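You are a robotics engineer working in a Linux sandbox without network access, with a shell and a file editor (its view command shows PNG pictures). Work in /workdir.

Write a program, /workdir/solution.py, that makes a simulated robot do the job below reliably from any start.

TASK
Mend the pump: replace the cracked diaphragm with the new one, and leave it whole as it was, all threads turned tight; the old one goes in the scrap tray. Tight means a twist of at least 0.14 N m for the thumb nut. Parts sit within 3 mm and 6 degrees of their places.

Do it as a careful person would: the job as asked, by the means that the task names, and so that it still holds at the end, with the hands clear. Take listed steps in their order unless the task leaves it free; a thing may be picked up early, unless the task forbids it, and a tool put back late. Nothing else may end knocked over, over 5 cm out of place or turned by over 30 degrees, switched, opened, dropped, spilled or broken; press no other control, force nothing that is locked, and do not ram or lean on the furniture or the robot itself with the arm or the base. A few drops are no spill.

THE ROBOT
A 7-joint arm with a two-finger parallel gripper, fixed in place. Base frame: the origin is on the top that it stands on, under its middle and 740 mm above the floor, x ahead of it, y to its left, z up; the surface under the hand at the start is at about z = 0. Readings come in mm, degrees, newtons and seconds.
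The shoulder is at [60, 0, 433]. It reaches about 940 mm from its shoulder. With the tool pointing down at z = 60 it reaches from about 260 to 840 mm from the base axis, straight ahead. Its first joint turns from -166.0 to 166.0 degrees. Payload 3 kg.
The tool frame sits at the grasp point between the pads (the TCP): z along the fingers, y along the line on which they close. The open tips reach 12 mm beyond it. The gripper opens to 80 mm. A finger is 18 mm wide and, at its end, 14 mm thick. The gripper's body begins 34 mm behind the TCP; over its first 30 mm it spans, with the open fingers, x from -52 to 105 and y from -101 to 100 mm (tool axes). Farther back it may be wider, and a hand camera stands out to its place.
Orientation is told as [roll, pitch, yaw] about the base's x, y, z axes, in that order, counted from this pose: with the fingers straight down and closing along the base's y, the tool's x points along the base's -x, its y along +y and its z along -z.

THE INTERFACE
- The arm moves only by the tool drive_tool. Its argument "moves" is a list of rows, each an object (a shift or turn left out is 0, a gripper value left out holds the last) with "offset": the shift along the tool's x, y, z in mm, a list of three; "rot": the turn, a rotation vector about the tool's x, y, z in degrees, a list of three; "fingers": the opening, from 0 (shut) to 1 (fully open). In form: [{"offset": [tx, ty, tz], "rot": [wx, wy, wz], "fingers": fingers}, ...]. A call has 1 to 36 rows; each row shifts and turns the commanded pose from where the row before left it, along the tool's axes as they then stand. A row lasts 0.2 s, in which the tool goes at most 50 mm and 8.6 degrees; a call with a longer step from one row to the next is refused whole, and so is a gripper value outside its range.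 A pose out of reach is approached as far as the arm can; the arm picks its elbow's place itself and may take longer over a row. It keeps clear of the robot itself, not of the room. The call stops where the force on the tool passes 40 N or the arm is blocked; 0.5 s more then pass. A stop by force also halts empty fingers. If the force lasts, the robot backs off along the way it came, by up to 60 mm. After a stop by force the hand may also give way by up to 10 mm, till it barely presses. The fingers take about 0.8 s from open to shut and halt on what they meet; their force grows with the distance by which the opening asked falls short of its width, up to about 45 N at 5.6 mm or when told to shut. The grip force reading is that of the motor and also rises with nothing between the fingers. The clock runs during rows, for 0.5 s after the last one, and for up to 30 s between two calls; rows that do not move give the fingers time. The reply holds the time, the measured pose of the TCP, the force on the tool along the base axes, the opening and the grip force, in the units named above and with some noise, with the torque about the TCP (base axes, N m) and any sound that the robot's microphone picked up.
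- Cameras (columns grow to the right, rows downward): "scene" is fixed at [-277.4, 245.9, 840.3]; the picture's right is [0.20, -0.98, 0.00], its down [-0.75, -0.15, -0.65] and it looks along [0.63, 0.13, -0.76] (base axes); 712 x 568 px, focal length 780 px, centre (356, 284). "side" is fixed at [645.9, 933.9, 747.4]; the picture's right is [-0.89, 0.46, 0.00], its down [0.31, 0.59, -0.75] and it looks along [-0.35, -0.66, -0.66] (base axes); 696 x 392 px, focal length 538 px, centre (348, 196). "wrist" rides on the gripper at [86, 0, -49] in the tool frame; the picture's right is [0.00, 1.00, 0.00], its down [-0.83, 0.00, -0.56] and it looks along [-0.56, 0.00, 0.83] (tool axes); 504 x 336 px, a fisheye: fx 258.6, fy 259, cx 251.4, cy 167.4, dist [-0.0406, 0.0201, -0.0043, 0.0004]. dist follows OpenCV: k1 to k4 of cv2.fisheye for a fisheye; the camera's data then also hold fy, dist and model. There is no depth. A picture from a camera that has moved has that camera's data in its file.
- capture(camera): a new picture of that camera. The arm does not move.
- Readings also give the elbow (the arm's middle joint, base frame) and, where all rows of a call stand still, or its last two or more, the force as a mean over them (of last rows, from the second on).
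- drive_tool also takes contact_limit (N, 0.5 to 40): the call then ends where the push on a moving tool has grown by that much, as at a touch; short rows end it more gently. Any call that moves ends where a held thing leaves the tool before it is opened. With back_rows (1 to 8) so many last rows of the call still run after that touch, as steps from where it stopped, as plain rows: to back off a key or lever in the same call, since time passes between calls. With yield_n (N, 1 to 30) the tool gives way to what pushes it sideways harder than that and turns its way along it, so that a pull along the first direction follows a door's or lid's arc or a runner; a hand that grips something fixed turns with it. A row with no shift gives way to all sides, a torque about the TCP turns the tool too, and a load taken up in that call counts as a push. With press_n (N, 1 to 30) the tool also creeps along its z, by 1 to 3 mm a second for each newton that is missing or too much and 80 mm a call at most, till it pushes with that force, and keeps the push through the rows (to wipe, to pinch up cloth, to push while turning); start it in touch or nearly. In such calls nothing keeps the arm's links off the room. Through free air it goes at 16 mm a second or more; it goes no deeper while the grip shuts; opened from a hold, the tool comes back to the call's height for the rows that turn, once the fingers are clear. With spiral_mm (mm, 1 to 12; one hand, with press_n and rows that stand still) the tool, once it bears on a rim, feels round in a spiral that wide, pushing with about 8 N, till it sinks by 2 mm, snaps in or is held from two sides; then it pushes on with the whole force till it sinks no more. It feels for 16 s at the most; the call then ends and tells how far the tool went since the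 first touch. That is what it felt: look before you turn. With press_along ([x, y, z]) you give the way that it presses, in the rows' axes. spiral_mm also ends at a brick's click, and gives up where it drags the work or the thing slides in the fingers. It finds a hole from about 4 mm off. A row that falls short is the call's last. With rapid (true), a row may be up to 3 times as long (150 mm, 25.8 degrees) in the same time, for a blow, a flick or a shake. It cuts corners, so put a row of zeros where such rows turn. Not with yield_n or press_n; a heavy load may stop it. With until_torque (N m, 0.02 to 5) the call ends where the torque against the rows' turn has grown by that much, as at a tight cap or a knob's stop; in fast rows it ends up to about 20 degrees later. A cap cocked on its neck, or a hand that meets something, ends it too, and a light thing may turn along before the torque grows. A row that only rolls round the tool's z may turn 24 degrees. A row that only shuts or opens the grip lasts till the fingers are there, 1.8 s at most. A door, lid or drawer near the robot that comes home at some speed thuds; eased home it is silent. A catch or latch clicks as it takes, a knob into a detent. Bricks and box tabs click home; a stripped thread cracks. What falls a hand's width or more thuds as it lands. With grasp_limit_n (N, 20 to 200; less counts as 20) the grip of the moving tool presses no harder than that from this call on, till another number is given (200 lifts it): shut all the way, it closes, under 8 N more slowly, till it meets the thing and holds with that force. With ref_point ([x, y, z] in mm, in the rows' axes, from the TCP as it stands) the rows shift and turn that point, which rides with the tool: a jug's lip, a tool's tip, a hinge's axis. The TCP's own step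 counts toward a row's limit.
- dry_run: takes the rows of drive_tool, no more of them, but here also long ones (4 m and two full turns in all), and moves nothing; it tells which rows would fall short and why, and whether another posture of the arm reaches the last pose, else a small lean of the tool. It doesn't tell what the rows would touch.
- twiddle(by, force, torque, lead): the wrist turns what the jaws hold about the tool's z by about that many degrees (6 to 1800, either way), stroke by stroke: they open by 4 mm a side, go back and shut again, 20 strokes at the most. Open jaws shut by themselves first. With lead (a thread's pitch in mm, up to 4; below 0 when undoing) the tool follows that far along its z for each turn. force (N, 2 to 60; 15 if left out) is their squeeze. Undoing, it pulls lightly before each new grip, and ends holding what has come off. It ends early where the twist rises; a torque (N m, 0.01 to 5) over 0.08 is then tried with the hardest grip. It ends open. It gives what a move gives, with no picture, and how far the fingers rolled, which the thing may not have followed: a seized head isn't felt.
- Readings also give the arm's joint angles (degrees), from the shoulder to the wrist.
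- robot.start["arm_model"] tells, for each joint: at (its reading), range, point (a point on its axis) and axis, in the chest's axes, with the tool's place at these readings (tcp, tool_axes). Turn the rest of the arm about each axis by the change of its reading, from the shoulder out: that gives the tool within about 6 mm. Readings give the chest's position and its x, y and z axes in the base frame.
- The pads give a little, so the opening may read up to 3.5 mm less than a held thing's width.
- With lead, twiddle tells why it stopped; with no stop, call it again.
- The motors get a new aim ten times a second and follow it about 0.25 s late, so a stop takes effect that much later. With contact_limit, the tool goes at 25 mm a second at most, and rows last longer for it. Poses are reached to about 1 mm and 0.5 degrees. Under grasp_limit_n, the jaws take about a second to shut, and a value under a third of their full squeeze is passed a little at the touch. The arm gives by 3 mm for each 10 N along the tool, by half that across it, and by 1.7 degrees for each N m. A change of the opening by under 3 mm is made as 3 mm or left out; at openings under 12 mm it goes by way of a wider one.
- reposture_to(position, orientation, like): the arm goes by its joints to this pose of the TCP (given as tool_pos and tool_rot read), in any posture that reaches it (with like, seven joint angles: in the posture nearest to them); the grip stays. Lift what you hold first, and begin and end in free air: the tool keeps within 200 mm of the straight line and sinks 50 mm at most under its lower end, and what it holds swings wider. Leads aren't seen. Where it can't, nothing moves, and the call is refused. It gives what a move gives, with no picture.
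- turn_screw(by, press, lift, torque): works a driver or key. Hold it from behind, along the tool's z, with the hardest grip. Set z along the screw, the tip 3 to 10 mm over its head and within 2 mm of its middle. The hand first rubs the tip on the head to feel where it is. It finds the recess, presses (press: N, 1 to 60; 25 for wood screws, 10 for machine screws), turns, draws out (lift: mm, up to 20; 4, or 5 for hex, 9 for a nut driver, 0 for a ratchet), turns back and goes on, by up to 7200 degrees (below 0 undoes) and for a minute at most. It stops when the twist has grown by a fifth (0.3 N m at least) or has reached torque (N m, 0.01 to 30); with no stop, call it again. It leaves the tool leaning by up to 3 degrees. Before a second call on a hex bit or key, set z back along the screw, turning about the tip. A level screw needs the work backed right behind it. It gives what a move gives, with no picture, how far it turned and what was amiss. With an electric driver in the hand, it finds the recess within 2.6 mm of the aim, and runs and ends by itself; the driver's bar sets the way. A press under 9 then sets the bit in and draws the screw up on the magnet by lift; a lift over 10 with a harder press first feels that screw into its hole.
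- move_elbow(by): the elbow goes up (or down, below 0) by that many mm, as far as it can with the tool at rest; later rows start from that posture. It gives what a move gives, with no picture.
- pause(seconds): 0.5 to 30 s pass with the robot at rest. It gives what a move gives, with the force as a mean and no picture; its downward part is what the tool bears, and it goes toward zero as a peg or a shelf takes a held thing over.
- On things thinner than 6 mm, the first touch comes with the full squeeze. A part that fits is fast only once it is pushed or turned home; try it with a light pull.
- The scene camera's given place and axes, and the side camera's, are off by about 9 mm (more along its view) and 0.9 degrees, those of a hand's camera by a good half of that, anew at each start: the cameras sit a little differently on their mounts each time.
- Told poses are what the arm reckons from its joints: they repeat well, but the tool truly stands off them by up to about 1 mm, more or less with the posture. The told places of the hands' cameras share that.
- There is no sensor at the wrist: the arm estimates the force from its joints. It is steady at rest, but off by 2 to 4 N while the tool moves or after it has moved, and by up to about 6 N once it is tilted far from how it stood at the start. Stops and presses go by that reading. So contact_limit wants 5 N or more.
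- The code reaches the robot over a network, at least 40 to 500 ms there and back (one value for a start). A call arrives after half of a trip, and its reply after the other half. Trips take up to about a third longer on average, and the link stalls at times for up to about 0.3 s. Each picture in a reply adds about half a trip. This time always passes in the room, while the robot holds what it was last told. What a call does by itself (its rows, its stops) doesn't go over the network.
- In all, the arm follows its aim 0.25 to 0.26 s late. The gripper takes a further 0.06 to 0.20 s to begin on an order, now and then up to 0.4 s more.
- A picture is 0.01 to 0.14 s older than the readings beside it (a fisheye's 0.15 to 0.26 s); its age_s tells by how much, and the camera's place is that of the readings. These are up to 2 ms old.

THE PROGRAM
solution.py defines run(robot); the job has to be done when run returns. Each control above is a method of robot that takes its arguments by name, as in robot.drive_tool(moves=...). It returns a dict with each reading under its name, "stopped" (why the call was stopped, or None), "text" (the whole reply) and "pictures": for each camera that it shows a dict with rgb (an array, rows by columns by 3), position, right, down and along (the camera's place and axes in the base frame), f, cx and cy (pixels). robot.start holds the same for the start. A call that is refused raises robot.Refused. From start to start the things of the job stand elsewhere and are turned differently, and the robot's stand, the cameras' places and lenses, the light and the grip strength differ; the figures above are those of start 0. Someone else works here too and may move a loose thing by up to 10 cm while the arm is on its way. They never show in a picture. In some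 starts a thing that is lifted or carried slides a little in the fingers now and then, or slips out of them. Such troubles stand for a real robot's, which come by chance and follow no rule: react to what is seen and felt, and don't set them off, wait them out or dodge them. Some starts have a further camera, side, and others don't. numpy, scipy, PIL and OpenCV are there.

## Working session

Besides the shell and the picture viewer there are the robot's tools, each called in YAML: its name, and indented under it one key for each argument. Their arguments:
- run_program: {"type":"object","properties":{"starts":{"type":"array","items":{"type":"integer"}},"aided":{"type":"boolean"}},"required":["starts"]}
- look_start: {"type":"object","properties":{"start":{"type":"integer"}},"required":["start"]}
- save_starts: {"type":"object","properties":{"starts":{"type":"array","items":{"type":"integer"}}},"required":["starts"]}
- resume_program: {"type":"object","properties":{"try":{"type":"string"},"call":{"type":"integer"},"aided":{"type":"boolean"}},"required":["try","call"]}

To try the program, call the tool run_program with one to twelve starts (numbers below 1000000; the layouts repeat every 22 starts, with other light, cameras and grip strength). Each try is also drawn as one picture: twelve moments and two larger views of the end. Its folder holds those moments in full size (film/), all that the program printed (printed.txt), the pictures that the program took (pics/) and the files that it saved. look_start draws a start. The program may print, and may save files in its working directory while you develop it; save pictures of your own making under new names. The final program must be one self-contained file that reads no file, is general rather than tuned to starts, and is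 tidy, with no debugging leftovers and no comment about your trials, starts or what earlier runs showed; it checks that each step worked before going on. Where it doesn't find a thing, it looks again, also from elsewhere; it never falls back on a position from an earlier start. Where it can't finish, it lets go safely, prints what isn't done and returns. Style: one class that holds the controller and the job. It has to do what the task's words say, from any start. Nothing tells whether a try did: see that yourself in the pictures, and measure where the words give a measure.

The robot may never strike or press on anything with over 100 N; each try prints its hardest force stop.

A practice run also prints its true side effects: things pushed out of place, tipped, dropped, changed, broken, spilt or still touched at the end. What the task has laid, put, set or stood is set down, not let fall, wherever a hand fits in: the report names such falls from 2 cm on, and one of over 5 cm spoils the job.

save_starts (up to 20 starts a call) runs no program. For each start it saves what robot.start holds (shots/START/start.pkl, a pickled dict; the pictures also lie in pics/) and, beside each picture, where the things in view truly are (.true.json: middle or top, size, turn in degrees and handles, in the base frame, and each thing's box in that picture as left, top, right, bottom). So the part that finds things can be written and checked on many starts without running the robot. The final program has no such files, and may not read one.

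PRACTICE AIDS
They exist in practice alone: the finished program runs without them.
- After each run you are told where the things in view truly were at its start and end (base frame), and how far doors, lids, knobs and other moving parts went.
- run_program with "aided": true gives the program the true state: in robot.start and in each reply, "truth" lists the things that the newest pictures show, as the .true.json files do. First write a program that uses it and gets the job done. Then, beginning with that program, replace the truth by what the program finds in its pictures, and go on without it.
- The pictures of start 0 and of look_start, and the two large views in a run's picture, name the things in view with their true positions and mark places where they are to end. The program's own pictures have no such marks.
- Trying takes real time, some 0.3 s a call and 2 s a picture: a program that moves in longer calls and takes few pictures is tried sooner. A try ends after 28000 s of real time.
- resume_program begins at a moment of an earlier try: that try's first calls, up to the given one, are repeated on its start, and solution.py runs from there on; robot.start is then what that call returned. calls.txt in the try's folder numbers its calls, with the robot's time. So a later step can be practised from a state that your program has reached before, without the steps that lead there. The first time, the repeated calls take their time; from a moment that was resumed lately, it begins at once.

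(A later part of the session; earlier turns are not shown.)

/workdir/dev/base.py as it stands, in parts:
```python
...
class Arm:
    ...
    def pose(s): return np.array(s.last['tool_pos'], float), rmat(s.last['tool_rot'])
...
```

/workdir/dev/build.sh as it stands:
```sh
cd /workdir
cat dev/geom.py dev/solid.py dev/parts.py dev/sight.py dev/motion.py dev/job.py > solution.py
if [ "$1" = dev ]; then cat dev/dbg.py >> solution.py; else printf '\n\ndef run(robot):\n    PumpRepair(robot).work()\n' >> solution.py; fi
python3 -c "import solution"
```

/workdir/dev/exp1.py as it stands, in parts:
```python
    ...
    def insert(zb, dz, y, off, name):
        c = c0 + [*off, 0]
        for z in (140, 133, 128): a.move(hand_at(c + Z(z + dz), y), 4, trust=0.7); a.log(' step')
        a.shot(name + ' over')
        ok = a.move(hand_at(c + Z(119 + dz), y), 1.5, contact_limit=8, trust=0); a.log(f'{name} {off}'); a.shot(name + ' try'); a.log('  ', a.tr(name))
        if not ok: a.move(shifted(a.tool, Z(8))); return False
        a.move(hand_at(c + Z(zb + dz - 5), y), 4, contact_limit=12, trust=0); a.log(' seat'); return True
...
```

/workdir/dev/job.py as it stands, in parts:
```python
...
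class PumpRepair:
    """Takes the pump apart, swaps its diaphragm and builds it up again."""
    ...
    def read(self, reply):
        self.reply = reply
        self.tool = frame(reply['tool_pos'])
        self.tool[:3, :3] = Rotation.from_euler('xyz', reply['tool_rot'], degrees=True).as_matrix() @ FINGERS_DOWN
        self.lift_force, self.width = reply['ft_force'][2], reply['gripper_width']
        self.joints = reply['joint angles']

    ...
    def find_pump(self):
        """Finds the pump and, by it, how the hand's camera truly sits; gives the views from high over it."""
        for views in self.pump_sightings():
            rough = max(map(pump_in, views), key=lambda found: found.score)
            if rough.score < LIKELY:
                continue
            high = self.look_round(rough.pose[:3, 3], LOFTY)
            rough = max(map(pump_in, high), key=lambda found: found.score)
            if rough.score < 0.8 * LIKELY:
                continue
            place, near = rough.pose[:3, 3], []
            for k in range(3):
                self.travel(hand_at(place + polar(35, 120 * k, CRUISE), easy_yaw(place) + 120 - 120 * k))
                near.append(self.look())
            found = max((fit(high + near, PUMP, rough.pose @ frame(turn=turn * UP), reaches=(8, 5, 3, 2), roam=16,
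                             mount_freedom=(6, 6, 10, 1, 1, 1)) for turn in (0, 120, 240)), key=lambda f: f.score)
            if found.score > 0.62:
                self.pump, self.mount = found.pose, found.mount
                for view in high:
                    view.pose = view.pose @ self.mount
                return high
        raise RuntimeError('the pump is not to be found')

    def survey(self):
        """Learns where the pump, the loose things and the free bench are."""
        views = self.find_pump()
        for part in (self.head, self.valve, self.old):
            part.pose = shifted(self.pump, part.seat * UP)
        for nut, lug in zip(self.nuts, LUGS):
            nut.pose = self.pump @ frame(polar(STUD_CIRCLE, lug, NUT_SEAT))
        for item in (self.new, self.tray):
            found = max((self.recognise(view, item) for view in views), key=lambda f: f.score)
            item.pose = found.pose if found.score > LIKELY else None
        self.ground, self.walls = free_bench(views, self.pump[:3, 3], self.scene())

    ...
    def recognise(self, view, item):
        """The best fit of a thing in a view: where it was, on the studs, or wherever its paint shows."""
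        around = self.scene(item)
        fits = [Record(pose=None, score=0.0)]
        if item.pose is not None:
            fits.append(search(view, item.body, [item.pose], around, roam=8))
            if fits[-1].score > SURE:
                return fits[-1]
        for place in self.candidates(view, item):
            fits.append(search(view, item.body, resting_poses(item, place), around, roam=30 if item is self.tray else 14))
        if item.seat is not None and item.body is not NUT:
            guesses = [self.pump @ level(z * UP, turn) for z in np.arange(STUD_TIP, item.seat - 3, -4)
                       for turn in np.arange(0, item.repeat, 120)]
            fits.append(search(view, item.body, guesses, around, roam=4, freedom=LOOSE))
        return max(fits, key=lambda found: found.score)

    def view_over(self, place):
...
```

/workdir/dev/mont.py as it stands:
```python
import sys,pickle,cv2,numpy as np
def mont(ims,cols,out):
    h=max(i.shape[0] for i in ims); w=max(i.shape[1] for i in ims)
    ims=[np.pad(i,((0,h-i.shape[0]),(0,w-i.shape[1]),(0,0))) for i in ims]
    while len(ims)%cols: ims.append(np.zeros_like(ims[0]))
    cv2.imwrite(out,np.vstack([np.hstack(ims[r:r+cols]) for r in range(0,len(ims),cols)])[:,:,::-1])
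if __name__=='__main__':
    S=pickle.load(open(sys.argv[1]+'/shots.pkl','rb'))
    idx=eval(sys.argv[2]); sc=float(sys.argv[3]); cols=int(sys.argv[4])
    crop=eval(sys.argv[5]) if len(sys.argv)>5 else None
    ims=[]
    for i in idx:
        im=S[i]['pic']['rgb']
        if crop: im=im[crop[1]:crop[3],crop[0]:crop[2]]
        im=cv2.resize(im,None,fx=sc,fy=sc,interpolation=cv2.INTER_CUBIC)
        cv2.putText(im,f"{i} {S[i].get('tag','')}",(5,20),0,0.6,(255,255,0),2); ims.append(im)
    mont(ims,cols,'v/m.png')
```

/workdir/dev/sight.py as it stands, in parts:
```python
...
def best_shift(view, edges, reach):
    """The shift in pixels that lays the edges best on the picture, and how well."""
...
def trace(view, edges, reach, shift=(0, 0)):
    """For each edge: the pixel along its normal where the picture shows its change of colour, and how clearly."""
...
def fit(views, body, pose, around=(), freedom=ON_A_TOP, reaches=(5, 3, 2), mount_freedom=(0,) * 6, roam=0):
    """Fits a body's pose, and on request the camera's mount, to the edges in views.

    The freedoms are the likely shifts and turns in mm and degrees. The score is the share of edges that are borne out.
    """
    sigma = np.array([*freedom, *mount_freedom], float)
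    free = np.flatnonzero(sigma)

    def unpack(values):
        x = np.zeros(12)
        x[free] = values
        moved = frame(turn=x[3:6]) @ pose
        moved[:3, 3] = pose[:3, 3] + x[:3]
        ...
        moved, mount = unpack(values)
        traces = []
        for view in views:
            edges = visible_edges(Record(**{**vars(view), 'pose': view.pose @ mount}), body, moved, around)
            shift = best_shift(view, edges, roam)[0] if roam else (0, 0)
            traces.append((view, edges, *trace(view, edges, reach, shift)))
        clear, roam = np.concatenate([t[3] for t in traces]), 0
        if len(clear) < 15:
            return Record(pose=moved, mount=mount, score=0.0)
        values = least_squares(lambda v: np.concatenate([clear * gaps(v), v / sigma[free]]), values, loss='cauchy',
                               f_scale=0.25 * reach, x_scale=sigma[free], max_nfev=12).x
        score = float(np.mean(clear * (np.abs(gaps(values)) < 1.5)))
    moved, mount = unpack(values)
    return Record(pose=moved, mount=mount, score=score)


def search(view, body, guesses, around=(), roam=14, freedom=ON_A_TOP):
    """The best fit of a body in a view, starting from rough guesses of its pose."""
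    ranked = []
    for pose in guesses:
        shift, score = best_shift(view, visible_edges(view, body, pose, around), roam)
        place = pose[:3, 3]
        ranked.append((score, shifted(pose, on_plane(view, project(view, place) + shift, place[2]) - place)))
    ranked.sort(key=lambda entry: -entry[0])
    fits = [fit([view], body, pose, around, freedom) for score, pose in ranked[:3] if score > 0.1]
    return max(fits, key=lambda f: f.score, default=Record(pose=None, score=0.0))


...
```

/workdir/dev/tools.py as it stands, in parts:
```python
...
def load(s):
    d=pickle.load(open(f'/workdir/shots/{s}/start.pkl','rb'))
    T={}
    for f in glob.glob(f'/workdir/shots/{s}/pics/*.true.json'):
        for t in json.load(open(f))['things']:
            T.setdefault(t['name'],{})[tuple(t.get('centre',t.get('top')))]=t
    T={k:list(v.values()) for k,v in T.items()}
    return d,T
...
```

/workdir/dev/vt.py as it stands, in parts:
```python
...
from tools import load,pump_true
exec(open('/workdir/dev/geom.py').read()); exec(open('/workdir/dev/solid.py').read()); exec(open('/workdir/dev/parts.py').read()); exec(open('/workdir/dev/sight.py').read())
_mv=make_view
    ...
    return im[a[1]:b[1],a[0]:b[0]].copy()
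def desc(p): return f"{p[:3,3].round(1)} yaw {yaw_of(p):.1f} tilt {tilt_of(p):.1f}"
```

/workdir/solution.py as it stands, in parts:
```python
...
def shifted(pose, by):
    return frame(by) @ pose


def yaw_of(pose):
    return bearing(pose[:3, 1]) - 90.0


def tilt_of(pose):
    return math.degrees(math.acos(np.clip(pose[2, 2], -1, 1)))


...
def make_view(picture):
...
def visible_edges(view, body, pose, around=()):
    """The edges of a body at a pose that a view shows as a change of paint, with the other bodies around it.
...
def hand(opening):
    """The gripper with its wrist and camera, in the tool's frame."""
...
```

View /workdir/v/m.png

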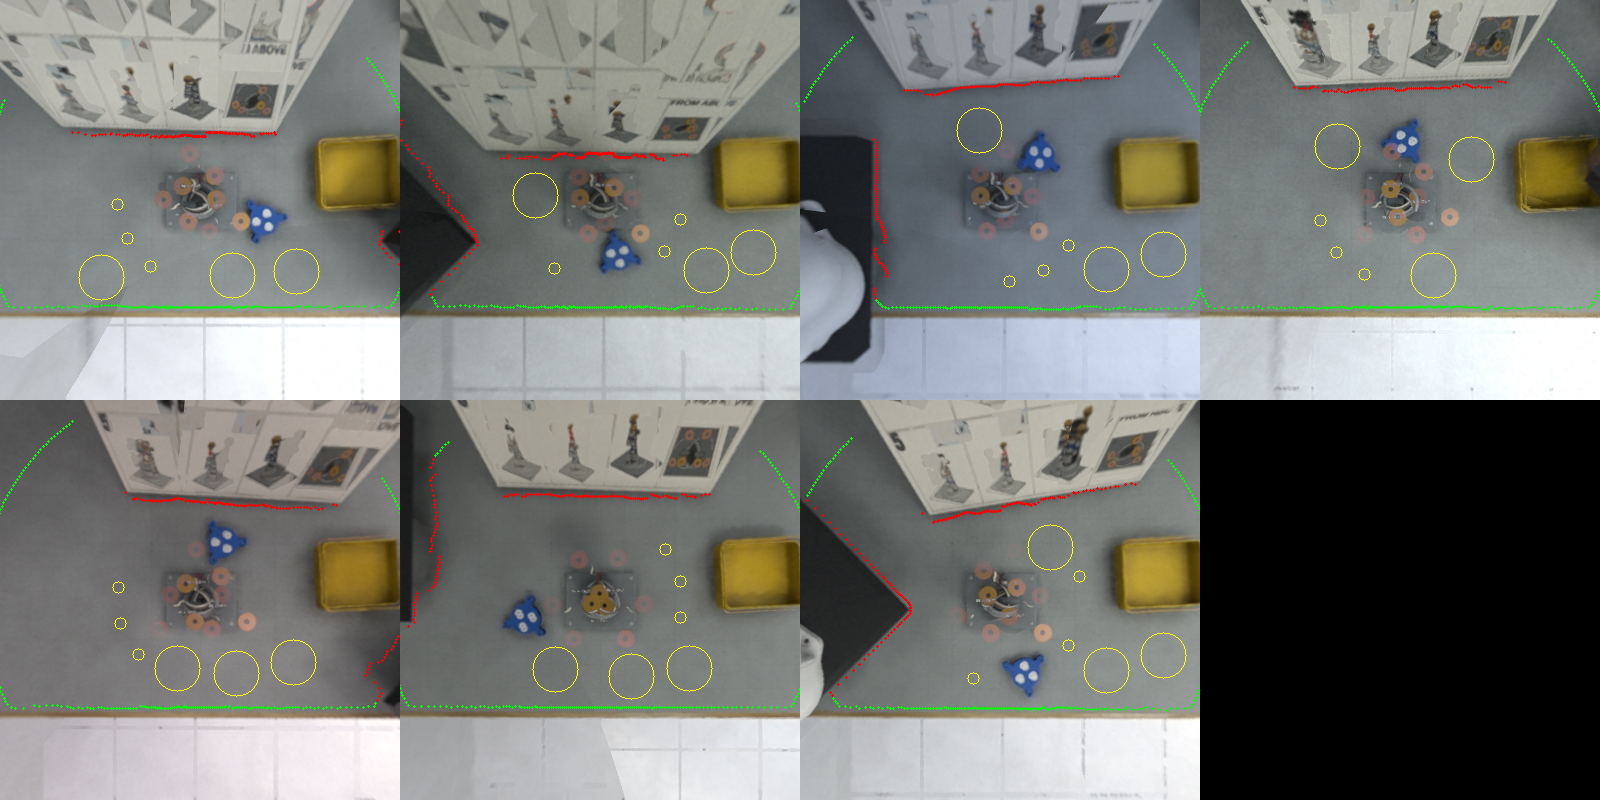

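run_program:
  starts: [5,4,16]
  aided: true

```text
start 5: the program ran to its end; ended at 359 s after 169 calls; force stops 0; side effects: none; picture: runs/014_start5/film.png
truly, at the start (base frame, mm): new diaphragm middle [264.0, 51.0, 6.0], turned 179.0 degrees; valve plate middle [500.0, 25.0, 100.0], turned 0.0 degrees; seal ring middle [500.0, 15.0, 107.0], turned 0.0 degrees; pump head middle [500.0, 25.0, 121.0], turned 0.0 degrees; thumb nut middle [500.0, 55.0, 131.0], turned 0.0 degrees; thumb nut middle [465.0, -5.0, 131.0], turned 0.0 degrees; thumb nut middle [535.0, -5.0, 131.0], turned 0.0 degrees; cracked diaphragm middle [500.0, 25.0, 86.0], turned 0.0 degrees; scrap top [800.0, 65.0, 4.0], turned 3.0 degrees; leaflet middle [458.0, 295.0, 133.0], turned -9.0 degrees
truly, at the end (base frame, mm): new diaphragm middle [264.0, 51.0, 6.0], turned 179.0 degrees; valve plate middle [676.0, -89.0, 8.0], turned 6.0 degrees; seal ring middle [677.0, -99.0, 15.0], turned 6.0 degrees; pump head middle [562.0, -129.0, 12.0], turned 0.0 degrees; thumb nut middle [665.0, 20.0, 13.0], turned 80.0 degrees; thumb nut middle [368.0, -84.0, 13.0], turned 61.0 degrees; thumb nut middle [424.0, -129.0, 13.0], turned 57.0 degrees; cracked diaphragm middle [799.0, 74.0, 10.0], turned 20.0 degrees; scrap top [800.0, 65.0, 4.0], turned 3.0 degrees; leaflet middle [458.0, 295.0, 133.0], turned -9.0 degrees
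Stopped: the new diaphragm has fallen over. Not done: fit the new diaphragm, the valve plate and the head; turn the thumb nuts tight.

start 4: the program ran to its end; ended at 375 s after 169 calls; force stops 0; side effects: none; picture: runs/014_start4/film.png
truly, at the start (base frame, mm): new diaphragm middle [271.0, 24.0, 6.0], turned 52.0 degrees; valve plate middle [301.0, 265.0, 100.0], turned 45.0 degrees; pump head middle [301.0, 265.0, 121.0], turned 45.0 degrees; thumb nut middle [279.0, 286.0, 131.0], turned 45.0 degrees; thumb nut middle [297.0, 220.0, 131.0], turned 45.0 degrees; thumb nut middle [346.0, 269.0, 131.0], turned 45.0 degrees; cracked diaphragm middle [301.0, 265.0, 86.0], turned 45.0 degrees; scrap top [484.0, 506.0, 4.0], turned 48.0 degrees; leaflet middle [175.0, 505.0, 133.0], turned 55.0 degrees
truly, at the end (base frame, mm): new diaphragm middle [271.0, 24.0, 6.0], turned 52.0 degrees; valve plate middle [506.0, 307.0, 8.0], turned 49.0 degrees; seal ring middle [514.0, 301.0, 15.0], turned 49.0 degrees; pump head middle [454.0, 199.0, 12.0], turned 41.0 degrees; thumb nut middle [420.0, 378.0, 13.0], turned 123.0 degrees; thumb nut middle [360.0, 414.0, 13.0], turned 131.0 degrees; thumb nut middle [367.0, 107.0, 13.0], turned 95.0 degrees; cracked diaphragm middle [475.0, 508.0, 10.0], turned 65.0 degrees; scrap top [484.0, 506.0, 4.0], turned 48.0 degrees
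Stopped: the new diaphragm has fallen over. Not done: fit the new diaphragm, the valve plate and the head; turn the thumb nuts tight.

start 16: the program ran to its end; ended at 354 s after 169 calls; force stops 0; side effects: none; picture: runs/014_start16/film.png
truly, at the start (base frame, mm): new diaphragm middle [295.0, -125.0, 6.0], turned 108.0 degrees; valve plate middle [450.0, -75.0, 100.0], turned 0.0 degrees; pump head middle [450.0, -75.0, 121.0], turned 0.0 degrees; thumb nut middle [450.0, -45.0, 131.0], turned 0.0 degrees; thumb nut middle [415.0, -105.0, 131.0], turned 0.0 degrees; thumb nut middle [485.0, -105.0, 131.0], turned 0.0 degrees; cracked diaphragm middle [450.0, -75.0, 86.0], turned 0.0 degrees; scrap top [750.0, -35.0, 4.0], turned 3.0 degrees
truly, at the end (base frame, mm): new diaphragm middle [295.0, -125.0, 6.0], turned 108.0 degrees; valve plate middle [630.0, -211.0, 8.0], turned -6.0 degrees; seal ring middle [629.0, -221.0, 15.0], turned -6.0 degrees; pump head middle [516.0, -229.0, 12.0], turned -12.0 degrees; thumb nut middle [609.0, -120.0, 13.0], turned 77.0 degrees; thumb nut middle [610.0, -49.0, 13.0], turned 98.0 degrees; thumb nut middle [340.0, -206.0, 13.0], turned 65.0 degrees; cracked diaphragm middle [747.0, -25.0, 10.0], turned 12.0 degrees; scrap top [750.0, -35.0, 4.0], turned 3.0 degrees; leaflet middle [458.0, 230.0, 133.0], turned -2.0 degrees
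Stopped: the new diaphragm has fallen over. Not done: fit the new diaphragm, the valve plate and the head; turn the thumb nuts tight.
```

```bash
cd /workdir; cat runs/014_start5/log.txt; tail -5 runs/014_start4/log.txt;  tail -5 runs/014_start16/log.txt; ls runs/014_start5; tail -12 runs/014_start5/calls.txt | cut -c1-150
```

```text
0 survey
20  recognise= #0 new 0.99(265.1,60.6,12.0 y-60.8 t0.0v) 
20  recognise= #1 new 0.99(264.2,62.1,12.0 y-181.3 t0.0v) 
20  recognise= #2 new 0.96(264.7,62.0,12.0 y-60.9 t0.0v) 
20  recognise= #0 scrap 0.73(805.7,68.8,0.0 y3.2 t0.0) 
20  recognise= #1 scrap 0.71(805.3,64.0,0.0 y3.4 t0.0) 
20  recognise= #2 scrap 0.00 
20 survey=  (500.5,15.2,0.0 y0.0 t0.0) mount [-0.6 -3.3 -3.3]
20 unscrew thumb 90.0
86  pull_test= -1.5 False F -1.6 z 151.8
87  bring thumb  
87   park
87    measure_grip= True #6 (-1.0,-0.2,25.9 y-0.0 t0.4v) w24.1
92    set_down (664.7,20.5,25.9 y47.0 t0.4v) 0
94     measure_grip= True #8 (-1.7,-0.1,25.2 y-0.0 t1.0v) w24.1
97     ! [664.7, 19.8, 25.7] [-0.2, 0.4, 47.1] w 24.1 q -32.0 -78.5 stopped in row 7: F changed by as much as was as
102   recognise= #9 thumb 1.00(665.5,20.8,0.0 y61.3 t0.0) 
102 unscrew thumb 210.0
168  pull_test= -1.2 False F -2.8 z 152.0
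169  bring thumb  
169   park
169    measure_grip= True #10 (-1.3,-0.3,25.5 y0.0 t0.7v) w24.1
174    set_down (367.7,-84.2,25.6 y29.8 t0.7v) 0
177     measure_grip= True #12 (-1.9,-0.3,25.3 y0.0 t0.2v) w24.1
180     ! [367.8, -84.3, 25.9] [-0.2, 0.7, 29.8] w 24.1 q 23.5 -95.1 stopped in row 7: F changed by as much as was as
186   recognise= #13 thumb 1.00(368.5,-83.6,0.0 y43.2 t0.0) 
186 unscrew thumb 330.0
249  pull_test= -1.4 False F -3.0 z 151.7
250  bring thumb  
250   park
250    measure_grip= True #14 (1.5,-0.1,23.8 y0.0 t1.2v) w24.1
256    set_down (423.8,-129.5,23.8 y25.2 t1.2v) 0
258     measure_grip= True #16 (-1.9,0.5,24.5 y-0.0 t0.6v) w24.1
262     ! [424.2, -129.9, 25.1] [-0.9, -1.0, 25.4] w 24.1 q 0.4 -46.2 stopped in row 7: F changed by as much as was as
267   recognise= #17 thumb 1.00(424.5,-129.0,0.0 y39.7 t0.0) 
267 bring pump  
269  recognise= #18 pump 0.83(500.9,15.2,109.0 y-0.1 t0.0) 
269  pick pump #18
269   best_grip= pump (500.9,15.2,122.5 y29.9 t0.0v) 
280  park
280   measure_grip= True #20 (-0.3,0.1,12.6 y29.5 t1.2v) w55.8
283   set_down (562.2,-138.2,12.6 y29.7 t1.2v) 0
285    measure_grip= True #22 (-0.3,-0.1,12.9 y29.6 t0.6v) w55.8
289    ! [563.3, -138.1, 13.9] [0.9, -0.3, 29.6] w 55.8 q 1.9 -43.3 stopped in row 7: F changed by as much as was as
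294  recognise= #23 pump 0.83(562.4,-137.9,0.0 y-0.1 t0.0) 
294 bring valve  
296  recognise= #24 valve 0.91(501.0,14.8,92.0 y-0.0 t0.0) 
296  pick valve #24
296   best_grip= valve (501.0,14.8,106.2 y30.0 t0.0v) 
307  park
307   measure_grip= True #26 (-0.0,-0.0,12.5 y30.3 t0.1v) w55.8
310   set_down (676.6,-99.2,12.5 y35.9 t0.1v) 0
312    measure_grip= True #28 (-0.7,0.2,12.6 y30.1 t0.3v) w55.8
315    ! [677.3, -99.2, 14.1] [0.2, 0.1, 35.9] w 55.8 q 3.6 -40.3 stopped in row 7: F changed by as much as was as
320  recognise= #29 valve 0.97(678.0,-98.5,0.0 y5.6 t0.0) 
320 bring cracked  
322  recognise= #30 cracked 0.96(500.8,15.4,80.0 y0.2 t0.0) 
322  pick cracked #30
322   best_grip= cracked (500.8,15.4,94.2 y30.2 t0.0v) 
335  scrap
335   measure_grip= True #32 (-0.2,0.3,13.5 y29.8 t0.7v) w55.8
338   recognise= #33 scrap 0.81(802.4,65.9,0.0 y3.1 t0.0) 
338   set_down (802.4,65.9,18.0 y50.1 t0.0v) 4.0
341    measure_grip= True #34 (-0.3,0.2,13.4 y29.7 t0.3v) w55.8
345    ! [803.0, 65.7, 18.2] [-0.2, -0.1, 50.2] w 55.8 q 8.5 -40.2 stopped in row 7: F changed by as much as was as
351  recognise= #35 cracked 0.77(803.4,65.4,4.0 y20.7 t0.0) 
351 bring new  
357  recognise= #36 new 1.00(264.3,60.3,12.0 y-60.6 t0.0v) 
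357  seated= new False (264.3,60.3,12.0 y-60.6 t0.0v)
357  pick new #36
357 withdraw
368 bring new  
372  recognise= #36 new 0.99(277.2,18.1,12.0 y-67.5 t0.0v) 
372  seated= new False (277.2,18.1,12.0 y-67.5 t0.0v)
372  pick new #36
372 withdraw
348 bring new  
352  recognise= #36 new 1.00(304.5,-121.3,12.0 y-132.5 t0.0v) 
352  seated= new False (304.5,-121.3,12.0 y-132.5 t0.0v)
352  pick new #36
352 withdraw
calls.txt
film
film.png
log.txt
pics
printed.txt
shots.pkl
solution.py
158 341.3 s capture
159 342.7 s drive_tool
160 344.9 s drive_tool
161 346.1 s drive_tool
162 347.6 s drive_tool
163 349.2 s drive_tool
164 351.3 s drive_tool
165 351.4 s capture
166 357.0 s drive_tool
167 357.2 s capture
168 358.1 s drive_tool
169 359.4 s drive_tool
```

```bash
cd /workdir; python3 - <<'E'
s=open('dev/sight.py').read()
s=s.replace("""    The freedoms are the likely shifts and turns in mm and degrees. The score is the share of edges that are borne out.
""","""    The freedoms are the likely shifts and turns in mm and degrees. The score is the share of edges that are borne out;
    the weight also counts how many they are.
""")
s=s.replace("return Record(pose=moved, mount=mount, score=0.0)","return Record(pose=moved, mount=mount, score=0.0, weight=0.0)")
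s=s.replace("return Record(pose=moved, mount=mount, score=score)","return Record(pose=moved, mount=mount, score=score, weight=max(0.0, score - 0.4) * len(clear))")
s=s.replace("""        shift, score = best_shift(view, visible_edges(view, body, pose, around), roam)
        place = pose[:3, 3]
        ranked.append((score, shifted(""","""        edges, place = visible_edges(view, body, pose, around), pose[:3, 3]
        shift, score = best_shift(view, edges, roam)
        ranked.append((score * len(edges.pixel) ** 0.4, shifted(""")
s=s.replace("""for score, pose in ranked[:3] if score > 0.1]
    return max(fits, key=lambda f: f.score, default=Record(pose=None, score=0.0))""","""for score, pose in ranked[:4] if score > 0.5]
    return best_of(fits)""")
s=s.replace('''def search(view''','''def best_of(fits):
    return max(fits, key=lambda found: found.weight, default=Record(pose=None, score=0.0, weight=0.0))


def search(view''')
open('dev/sight.py','w').write(s)
s=open('dev/job.py').read()
s=s.replace("fits = [Record(pose=None, score=0.0)]","fits = []")
s=s.replace("        return max(fits, key=lambda found: found.score)\n","        return best_of(fits)\n")
s=s.replace("found = max((self.recognise(view, item) for view in views), key=lambda f: f.score)","found = best_of(self.recognise(view, item) for view in views)")
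s=s.replace("rough = max(map(pump_in, views), key=lambda found: found.score)","rough = best_of(map(pump_in, views))")
s=s.replace("rough = max(map(pump_in, high), key=lambda found: found.score)","rough = best_of(map(pump_in, high))")
open('dev/job.py','w').write(s)
E
sh dev/build.sh dev
cat > dev/sh.py <<'E'
"""offline access to dbg shots: view(run,i), job(run,i)"""
import sys,pickle,cv2,numpy as np
sys.path.insert(0,'/workdir'); sys.path.insert(0,'/workdir/dev')
import solution as S
from solution import *
from mont import mont
from tools import load
np.set_printoptions(precision=2,suppress=True,linewidth=160)
_c={}
def shots(run):
    if run not in _c: _c[run]=pickle.load(open(f'/workdir/runs/{run}/shots.pkl','rb'))
    return _c[run]
def view(run,i):
    s=shots(run)[i]; p=dict(s['pic']); p['rgb']=cv2.imdecode(p['png'],1); v=make_view(p); v.rgb=p['rgb']
    v.pose=v.pose@s['mount']; v.hand=[(hand(s['w']),s['tool'])]; v.s=s; return v
class R:
    def dry_run(s,moves): return dict(text='ok')
def job(run,i):
    s=shots(run)[i]; r=R(); r.start=load(0)[0]; j=S.PumpRepair(r); j.pump=s['pump']; j.mount=s['mount']; j.tool=j.aim=s['tool']; j.width=s['w']
    for t,p in zip(j.things,s['poses']): t.pose=p
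    j.held=None if s['held'] is None else j.things[s['held']]; j.grip=s['grip']; j.look=lambda:view(run,i)
    j.ground,j.walls=s.get('limits') or (np.full(360,400.),np.full(360,1e3)); return j
def desc(p): return None if p is None else f"{p[:3,3].round(1)} yaw {yaw_of(p):.1f} tilt {tilt_of(p):.1f}"
def show(v,body,pose,around=(),sc=4,margin=12):
    im=cv2.resize((255*(v.rgb/255.)**.7).astype(np.uint8),None,fx=sc,fy=sc,interpolation=cv2.INTER_CUBIC)
    e=visible_edges(v,body,pose,around); f=lambda u:(int(round((u[0]+.5)*sc-.5)),int(round((u[1]+.5)*sc-.5)))
    if not len(e.pixel): return im[:10,:10]
    t,c=trace(v,e,3)
    for u,w,k in zip(e.pixel,t,c):
        if k>.3: cv2.circle(im,f(w),1,(255,0,0),-1)
        cv2.circle(im,f(u),1,(0,255,0) if k>.3 else (0,200,255),-1)
    a=np.maximum(e.pixel.min(0)-margin,0).astype(int)*sc; b=(e.pixel.max(0)+margin).astype(int)*sc
    return im[a[1]:b[1],a[0]:b[0]].copy()
if __name__=='__main__':
    run=sys.argv[1]; sc=float(sys.argv[3]); crop=eval(sys.argv[5]) if len(sys.argv)>5 else None; ims=[]
    for i in eval(sys.argv[2]):
        v=view(run,i); im=v.rgb if not crop else v.rgb[crop[1]:crop[3],crop[0]:crop[2]]
        im=cv2.resize(im,None,fx=sc,fy=sc,interpolation=cv2.INTER_CUBIC); cv2.putText(im,f"{i} {v.s['tag']}",(5,20),0,0.6,(255,255,0),2); ims.append(im)
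    mont(ims,int(sys.argv[4]),'/workdir/v/m.png')
E
cat > /tmp/t8.py <<'E'
import sys; sys.path.insert(0,'/workdir/dev')
from sh import *
import time
for run in ('014_start5','014_start4','014_start16'):
    for i,k in ((36,6),(9,0),(23,3),(29,4),(35,5),(33,7)):
        j=job(run,i); it=j.things[k]; it.pose=None; t=time.time(); f=j.recognise(view(run,i),it); print(it.name[:7],f'{f.score:.2f}',desc(f.pose),f'{time.time()-t:.1f}s')
E
python3 /tmp/t8.py
```

```text
new dia 0.83 [264.5  60.4   0. ] yaw 59.4 tilt 0.0 0.3s
thumb n 1.00 [665.4  20.8   0. ] yaw 13.7 tilt 0.0 0.5s
pump he 0.84 [ 562.4 -137.9    0. ] yaw -0.1 tilt 0.0 2.0s
valve p 0.97 [678.  -98.5   0. ] yaw 5.6 tilt 0.0 0.4s
cracked 0.82 [805.   65.4   0. ] yaw 20.7 tilt 0.0 0.3s
scrap t 0.82 [802.5  65.9   0. ] yaw 3.1 tilt 0.0 0.4s
new dia 0.83 [277.3  18.1   0. ] yaw 52.5 tilt 0.0 0.3s
thumb n 1.00 [419.2 377.8   0. ] yaw -15.6 tilt 0.0 0.2s
pump he 0.83 [459.7 191.5   0. ] yaw 40.6 tilt 0.0 2.0s
valve p 0.97 [512.7 301.1   0. ] yaw 48.8 tilt 0.0 0.5s
cracked 0.88 [483.1 505.3   0. ] yaw 65.3 tilt 0.0 0.3s
scrap t 0.91 [483.1 504.7   0. ] yaw 47.9 tilt 0.0 0.4s
new dia 0.84 [ 304.6 -121.3    0. ] yaw -252.4 tilt 0.0 0.3s
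thumb n 1.00 [ 610.  -118.4    0. ] yaw -13.4 tilt 0.0 0.5s
pump he 0.78 [ 514.4 -237.6    0. ] yaw -11.6 tilt 0.0 2.0s
valve p 0.99 [ 629.3 -220.     0. ] yaw -246.2 tilt 0.0 0.4s
cracked 0.91 [749.4 -32.7   0. ] yaw 11.6 tilt 0.0 0.5s
scrap t 0.87 [749.1 -34.6   0. ] yaw 3.1 tilt 0.0 0.4s
```

run_program:
  starts: [5,4,16]
  aided: true

```text
start 5: the program ran to its end; ended at 624 s after 354 calls; force stops 0; side effects: none; picture: runs/015_start5/film.png
truly, at the start (base frame, mm): new diaphragm middle [264.0, 51.0, 6.0], turned 179.0 degrees; valve plate middle [500.0, 25.0, 100.0], turned 0.0 degrees; seal ring middle [500.0, 15.0, 107.0], turned 0.0 degrees; pump head middle [500.0, 25.0, 121.0], turned 0.0 degrees; thumb nut middle [500.0, 55.0, 131.0], turned 0.0 degrees; thumb nut middle [465.0, -5.0, 131.0], turned 0.0 degrees; thumb nut middle [535.0, -5.0, 131.0], turned 0.0 degrees; cracked diaphragm middle [500.0, 25.0, 86.0], turned 0.0 degrees; scrap top [800.0, 65.0, 4.0], turned 3.0 degrees; leaflet middle [458.0, 295.0, 133.0], turned -9.0 degrees
truly, at the end (base frame, mm): new diaphragm middle [492.0, 10.0, 86.0], turned 120.0 degrees; valve plate middle [501.0, 25.0, 100.0], turned 0.0 degrees; seal ring middle [501.0, 15.0, 107.0], turned 0.0 degrees; pump head middle [500.0, 25.0, 121.0], turned 0.0 degrees; thumb nut middle [500.0, 55.0, 135.0], turned -151.0 degrees; thumb nut middle [368.0, -84.0, 13.0], turned 63.0 degrees; thumb nut middle [425.0, -130.0, 13.0], turned 55.0 degrees; cracked diaphragm middle [799.0, 73.0, 10.0], turned 20.0 degrees; scrap top [800.0, 65.0, 4.0], turned 3.0 degrees; leaflet middle [458.0, 295.0, 133.0], turned -9.0 degrees; scrap tray middle [800.0, 65.0, 14.0], turned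 3.0 degrees
Stopped: a thumb nut does not catch on its stud. Not done: turn the thumb nuts tight.

start 4: the program ran to its end; ended at 1891 s after 451 calls; force stops 0; side effects: none; picture: runs/015_start4/film.png
truly, at the start (base frame, mm): new diaphragm middle [271.0, 24.0, 6.0], turned 52.0 degrees; valve plate middle [301.0, 265.0, 100.0], turned 45.0 degrees; pump head middle [301.0, 265.0, 121.0], turned 45.0 degrees; thumb nut middle [279.0, 286.0, 131.0], turned 45.0 degrees; thumb nut middle [297.0, 220.0, 131.0], turned 45.0 degrees; thumb nut middle [346.0, 269.0, 131.0], turned 45.0 degrees; cracked diaphragm middle [301.0, 265.0, 86.0], turned 45.0 degrees; scrap top [484.0, 506.0, 4.0], turned 48.0 degrees; leaflet middle [175.0, 505.0, 133.0], turned 55.0 degrees
truly, at the end (base frame, mm): new diaphragm middle [301.0, 265.0, 86.0], turned 45.0 degrees; valve plate middle [300.0, 266.0, 100.0], turned 45.0 degrees; pump head middle [300.0, 265.0, 121.0], turned 46.0 degrees; thumb nut middle [279.0, 286.0, 130.0], turned -116.0 degrees; thumb nut middle [297.0, 220.0, 131.0], turned -54.0 degrees; thumb nut middle [346.0, 269.0, 131.0], turned -21.0 degrees; cracked diaphragm middle [473.0, 507.0, 10.0], turned 66.0 degrees; scrap top [484.0, 506.0, 4.0], turned 48.0 degrees; leaflet middle [175.0, 505.0, 133.0], turned 55.0 degrees; scrap tray middle [484.0, 506.0, 14.0], turned 48.0 degrees
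Stopped: a thumb nut does not come tight. Not done: turn the thumb nuts tight.

start 16: the program ran to its end; ended at 1560 s after 430 calls; force stops 0; side effects: none; picture: runs/015_start16/film.png
truly, at the start (base frame, mm): new diaphragm middle [295.0, -125.0, 6.0], turned 108.0 degrees; valve plate middle [450.0, -75.0, 100.0], turned 0.0 degrees; pump head middle [450.0, -75.0, 121.0], turned 0.0 degrees; thumb nut middle [450.0, -45.0, 131.0], turned 0.0 degrees; thumb nut middle [415.0, -105.0, 131.0], turned 0.0 degrees; thumb nut middle [485.0, -105.0, 131.0], turned 0.0 degrees; cracked diaphragm middle [450.0, -75.0, 86.0], turned 0.0 degrees; scrap top [750.0, -35.0, 4.0], turned 3.0 degrees
truly, at the end (base frame, mm): new diaphragm middle [458.0, -90.0, 86.0], turned -120.0 degrees; valve plate middle [451.0, -75.0, 100.0], turned 0.0 degrees; seal ring middle [451.0, -85.0, 107.0], turned 0.0 degrees; pump head middle [450.0, -75.0, 121.0], turned 0.0 degrees; thumb nut middle [450.0, -45.0, 130.0], turned 153.0 degrees; thumb nut middle [488.0, -108.0, 157.0], turned 178.0 degrees; thumb nut middle [485.0, -105.0, 131.0], turned -103.0 degrees; cracked diaphragm middle [745.0, -25.0, 10.0], turned 11.0 degrees; scrap top [750.0, -35.0, 4.0], turned 3.0 degrees; leaflet middle [458.0, 230.0, 133.0], turned -2.0 degrees; scrap tray middle [750.0, -35.0, 14.0], turned 3.0 degrees
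Stopped: the thumb nut has fallen over. Not done: turn the thumb nuts tight.
```

```bash
cd /workdir; sed -n '/bring new/,$p' runs/015_start5/log.txt | cut -c1-130; echo ------; sed -n '/screw_on/,$p' runs/015_start4/log.txt | cut -c1-130
```

```text
349 bring new  
355  recognise= #36 new 0.83(264.3,61.1,-0.0 y59.2 t0.0) 
355  seated= new False (264.3,61.1,-0.0 y59.2 t0.0)
355  pick new #36
355   best_grip= new (264.3,61.1,14.2 y89.2 t0.0v) 
370  thread_on
370   measure_grip= True #38 (0.5,-0.6,14.4 y29.9 t0.7v) w55.8
374   measure_grip= True #39 (-0.7,-0.0,14.2 y29.9 t0.6v) w55.8
382   ! [500.4, 14.8, 94.4] [0.5, -0.1, 29.9] w 55.8 q 125.4 -82.4 stopped in row 11: F changed by as much as was a
386  unwind
392  recognise= #40 new 0.96(500.4,15.5,80.2 y-0.5 t0.2) 
396  seated= new True (500.5,15.1,80.0 y-0.1 t0.0)
396 bring valve  
398  recognise= #43 valve 0.97(677.9,-98.8,0.0 y6.0 t0.0) 
398  seated= valve False (677.9,-98.8,0.0 y6.0 t0.0)
398  pick valve #43
398   best_grip= valve (677.9,-98.8,14.2 y36.0 t0.0v) 
412  thread_on
412   measure_grip= True #45 (1.3,0.1,13.5 y30.1 t0.3v) w55.8
416   measure_grip= True #46 (0.7,0.3,13.2 y30.0 t0.3v) w55.8
423   ! [502.2, 15.0, 106.7] [0.0, 0.6, 30.0] w 55.8 q 6.1 -15.3 stopped in row 8: F changed by as much as was as
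428  recognise= #47 valve 0.89(500.1,14.9,93.5 y-0.1 t0.4) 
431  seated= valve True (500.5,15.1,92.0 y-0.1 t0.0)
431 bring pump  
434  recognise= #50 pump 0.82(562.2,-138.4,0.0 y-0.3 t0.0) 
434  seated= pump False (562.2,-138.4,0.0 y-0.3 t0.0)
434  pick pump #50
434   best_grip= pump (562.2,-138.4,13.5 y29.7 t0.0v) 
447  thread_on
447   measure_grip= True #52 (-0.2,-0.2,13.3 y29.9 t0.8v) w55.4
450   measure_grip= True #53 (0.3,-0.2,13.4 y30.0 t1.1v) w55.4
457   ! [501.2, 15.4, 123.4] [0.9, 0.5, 30.0] w 55.4 q 10.9 -15.8 stopped in row 4: F changed by as much as was as
462  recognise= #54 pump 0.79(500.3,14.7,110.0 y0.3 t0.3) 
465  seated= pump True (500.5,15.1,109.0 y-0.1 t0.0)
465 screw_on thumb 90.0
468  recognise= #57 thumb 0.92(665.7,20.4,0.0 y19.2 t0.0) 
468  pick thumb #57
468   best_grip= thumb (665.7,20.4,26.0 y49.2 t0.0v) 
482  start_nut 90.0
488   measure_grip= True #59 (-0.4,-0.2,25.6 y20.5 t0.5v) w24.1
493   ! [500.0, 54.8, 148.0] [0.1, 0.2, -175.6] w 24.1 q 38.9 -143.4 stopped in row 7: F changed by as much as was as
497   pull_test= -1.4 False F -3.7 z 147.5
498   ! [500.1, 54.6, 150.4] [-0.2, 0.1, -79.9] w 24.1 q -10.1 77.9 SHORT
501   measure_grip= True #60 (-1.0,-0.4,31.8 y20.5 t0.4v) w23.5
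503   ! [502.8, 55.0, 173.7] [-0.3, 0.2, -175.8] w 0.0 q 40.4 -152.1 stopped in row 4: the held thing left the tool; 
506   dropped= True 
508  recognise= #61 thumb 0.86(508.0,49.4,132.0 y22.6 t0.0) 
508  pick thumb #61
508   best_grip= thumb (508.0,49.4,158.0 y52.6 t0.0v) 
517  pick= False 
518  recognise= #63 thumb 0.85(495.6,47.3,132.0 y22.9 t0.0) 
518  pick thumb #63
518   best_grip= thumb (495.6,47.3,158.0 y52.9 t0.0v) 
530   ! [499.4, 53.7, 151.2] [0.3, -0.1, 53.0] w 24.1 q 17.5 -31.7 stopped in row 3: F changed by as much as was as
534  pick= False 
535  recognise= #65 thumb 0.98(498.8,52.2,125.0 y24.9 t2.3) 
535  pick thumb #65
535   best_grip= thumb (499.0,52.7,151.0 y84.9 t0.0v) 
548   ! [500.0, 53.9, 150.8] [0.1, -0.2, 84.7] w 23.8 q 21.2 -60.1 stopped in row 3: F changed by as much as was as
552  pick= False 
553  recognise= #67 thumb 0.99(500.1,51.8,125.0 y30.1 t1.9) 
553  pick thumb #67
553   best_grip= thumb (500.1,52.3,151.0 y-269.9 t0.0v) 
566   ! [500.1, 56.7, 146.2] [0.1, 0.0, 90.2] w 23.8 q 21.0 -63.6 stopped in row 3: F changed by as much as was as
569  pick= False 
570  recognise= #69 thumb 0.97(500.6,55.3,120.7 y36.8 t3.2) 
570  pick thumb #69
570   best_grip= thumb (500.5,56.1,146.7 y-263.2 t0.0v) 
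583   ! [500.1, 54.4, 152.3] [0.0, 0.1, 96.9] w 23.5 q 22.9 -70.4 stopped in row 3: F changed by as much as was as
587  pick= False 
588  recognise= #71 thumb 0.99(501.2,50.9,126.2 y45.6 t2.1) 
588  pick thumb #71
588   best_grip= thumb (500.9,51.3,152.2 y75.6 t0.0v) 
601   ! [499.9, 54.3, 150.6] [0.1, 0.0, 75.7] w 23.8 q 19.9 -51.5 stopped in row 3: F changed by as much as was as
604  pick= False 
605  recognise= #73 thumb 0.99(499.9,52.8,124.3 y14.2 t2.2) 
605  pick thumb #73
605   best_grip= thumb (500.1,53.3,150.3 y74.2 t0.0v) 
618   ! [499.6, 53.7, 152.6] [0.1, 0.0, 74.3] w 23.5 q 20.1 -50.5 stopped in row 3: F changed by as much as was as
621  pick= False 
621 withdraw
------
513 screw_on thumb 90.0
516  recognise= #57 thumb 0.97(419.6,378.0,0.0 y89.6 t0.0) 
516  pick thumb #57
516   best_grip= thumb (419.6,378.0,26.0 y89.6 t0.0v) 
532  start_nut 90.0
537   measure_grip= True #59 (-0.3,-0.8,26.2 y-9.6 t0.6v) w24.0
542   ! [279.2, 286.2, 149.0] [0.3, -0.1, -130.4] w 24.0 q 29.9 -146.8 stopped in row 7: F changed by as much as was as
548   pull_test= 0.3 True F 3.5 z 148.3
601 screw_on thumb 210.0
603  recognise= #60 thumb 1.00(364.1,104.3,0.0 y58.4 t0.0) 
603  pick thumb #60
603   best_grip= thumb (364.1,104.3,26.0 y58.4 t0.0v) 
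621  start_nut 210.0
628   measure_grip= True #62 (-1.1,-0.8,25.3 y11.4 t1.4v) w23.7
633   ! [297.4, 219.5, 148.7] [0.1, 0.0, -140.0] w 23.6 q 26.6 -145.7 stopped in row 7: F changed by as much as was as
639   pull_test= -0.3 True F 6.3 z 148.1
692 screw_on thumb 330.0
695  recognise= #63 thumb 1.00(424.7,146.6,0.0 y36.9 t0.0) 
695  pick thumb #63
695   best_grip= thumb (424.7,146.6,26.0 y66.9 t0.0v) 
711  start_nut 330.0
717   measure_grip= True #65 (2.0,-0.8,24.7 y18.9 t0.5v) w24.0
722   ! [344.9, 267.4, 149.9] [0.0, 0.0, -139.5] w 24.0 q 48.1 -136.0 stopped in row 6: F changed by as much as was as
728   pull_test= 0.1 True F 0.9 z 149.2
779 tighten thumb 90.0
1233 tighten= False (277.1,286.5,119.0 y45.0 t0.0)
1233 unscrew thumb 90.0
1298  pull_test= -0.8 True F -3.6 z 148.7
1308  pull_test= -0.2 False F -1.2 z 151.5
1310  bring thumb  
1310   park
1310    measure_grip= True #67 (-1.6,-0.8,26.0 y0.0 t0.7v) w24.1
1315    set_down (420.2,376.4,26.1 y-268.7 t0.7v) 0
1318     measure_grip= True #69 (-1.6,0.6,25.8 y0.0 t1.0v) w24.1
1321     ! [420.4, 376.5, 26.4] [0.1, 0.5, 91.2] w 24.0 q 9.9 -20.9 stopped in row 7: F changed by as much as was as
1327   recognise= #70 thumb 1.00(419.3,377.6,0.0 y78.0 t0.0) 
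1327 screw_on thumb 90.0
1328  recognise= #71 thumb 1.00(419.4,377.5,0.0 y63.8 t0.0) 
1328  pick thumb #71
1328   best_grip= thumb (419.4,377.5,26.0 y-266.2 t0.0v) 
1342  start_nut 90.0
1348   measure_grip= True #73 (-0.8,-1.0,25.6 y19.3 t0.8v) w24.0
1353   ! [279.4, 286.2, 148.8] [-0.1, 0.0, -130.2] w 23.8 q 41.3 -138.9 stopped in row 8: F changed by as much as was as
1359   pull_test= 0.1 True F 4.0 z 148.2
1411 tighten thumb 90.0
1887 tighten= False (277.8,286.5,115.9 y45.0 t0.0)
1887 withdraw
```

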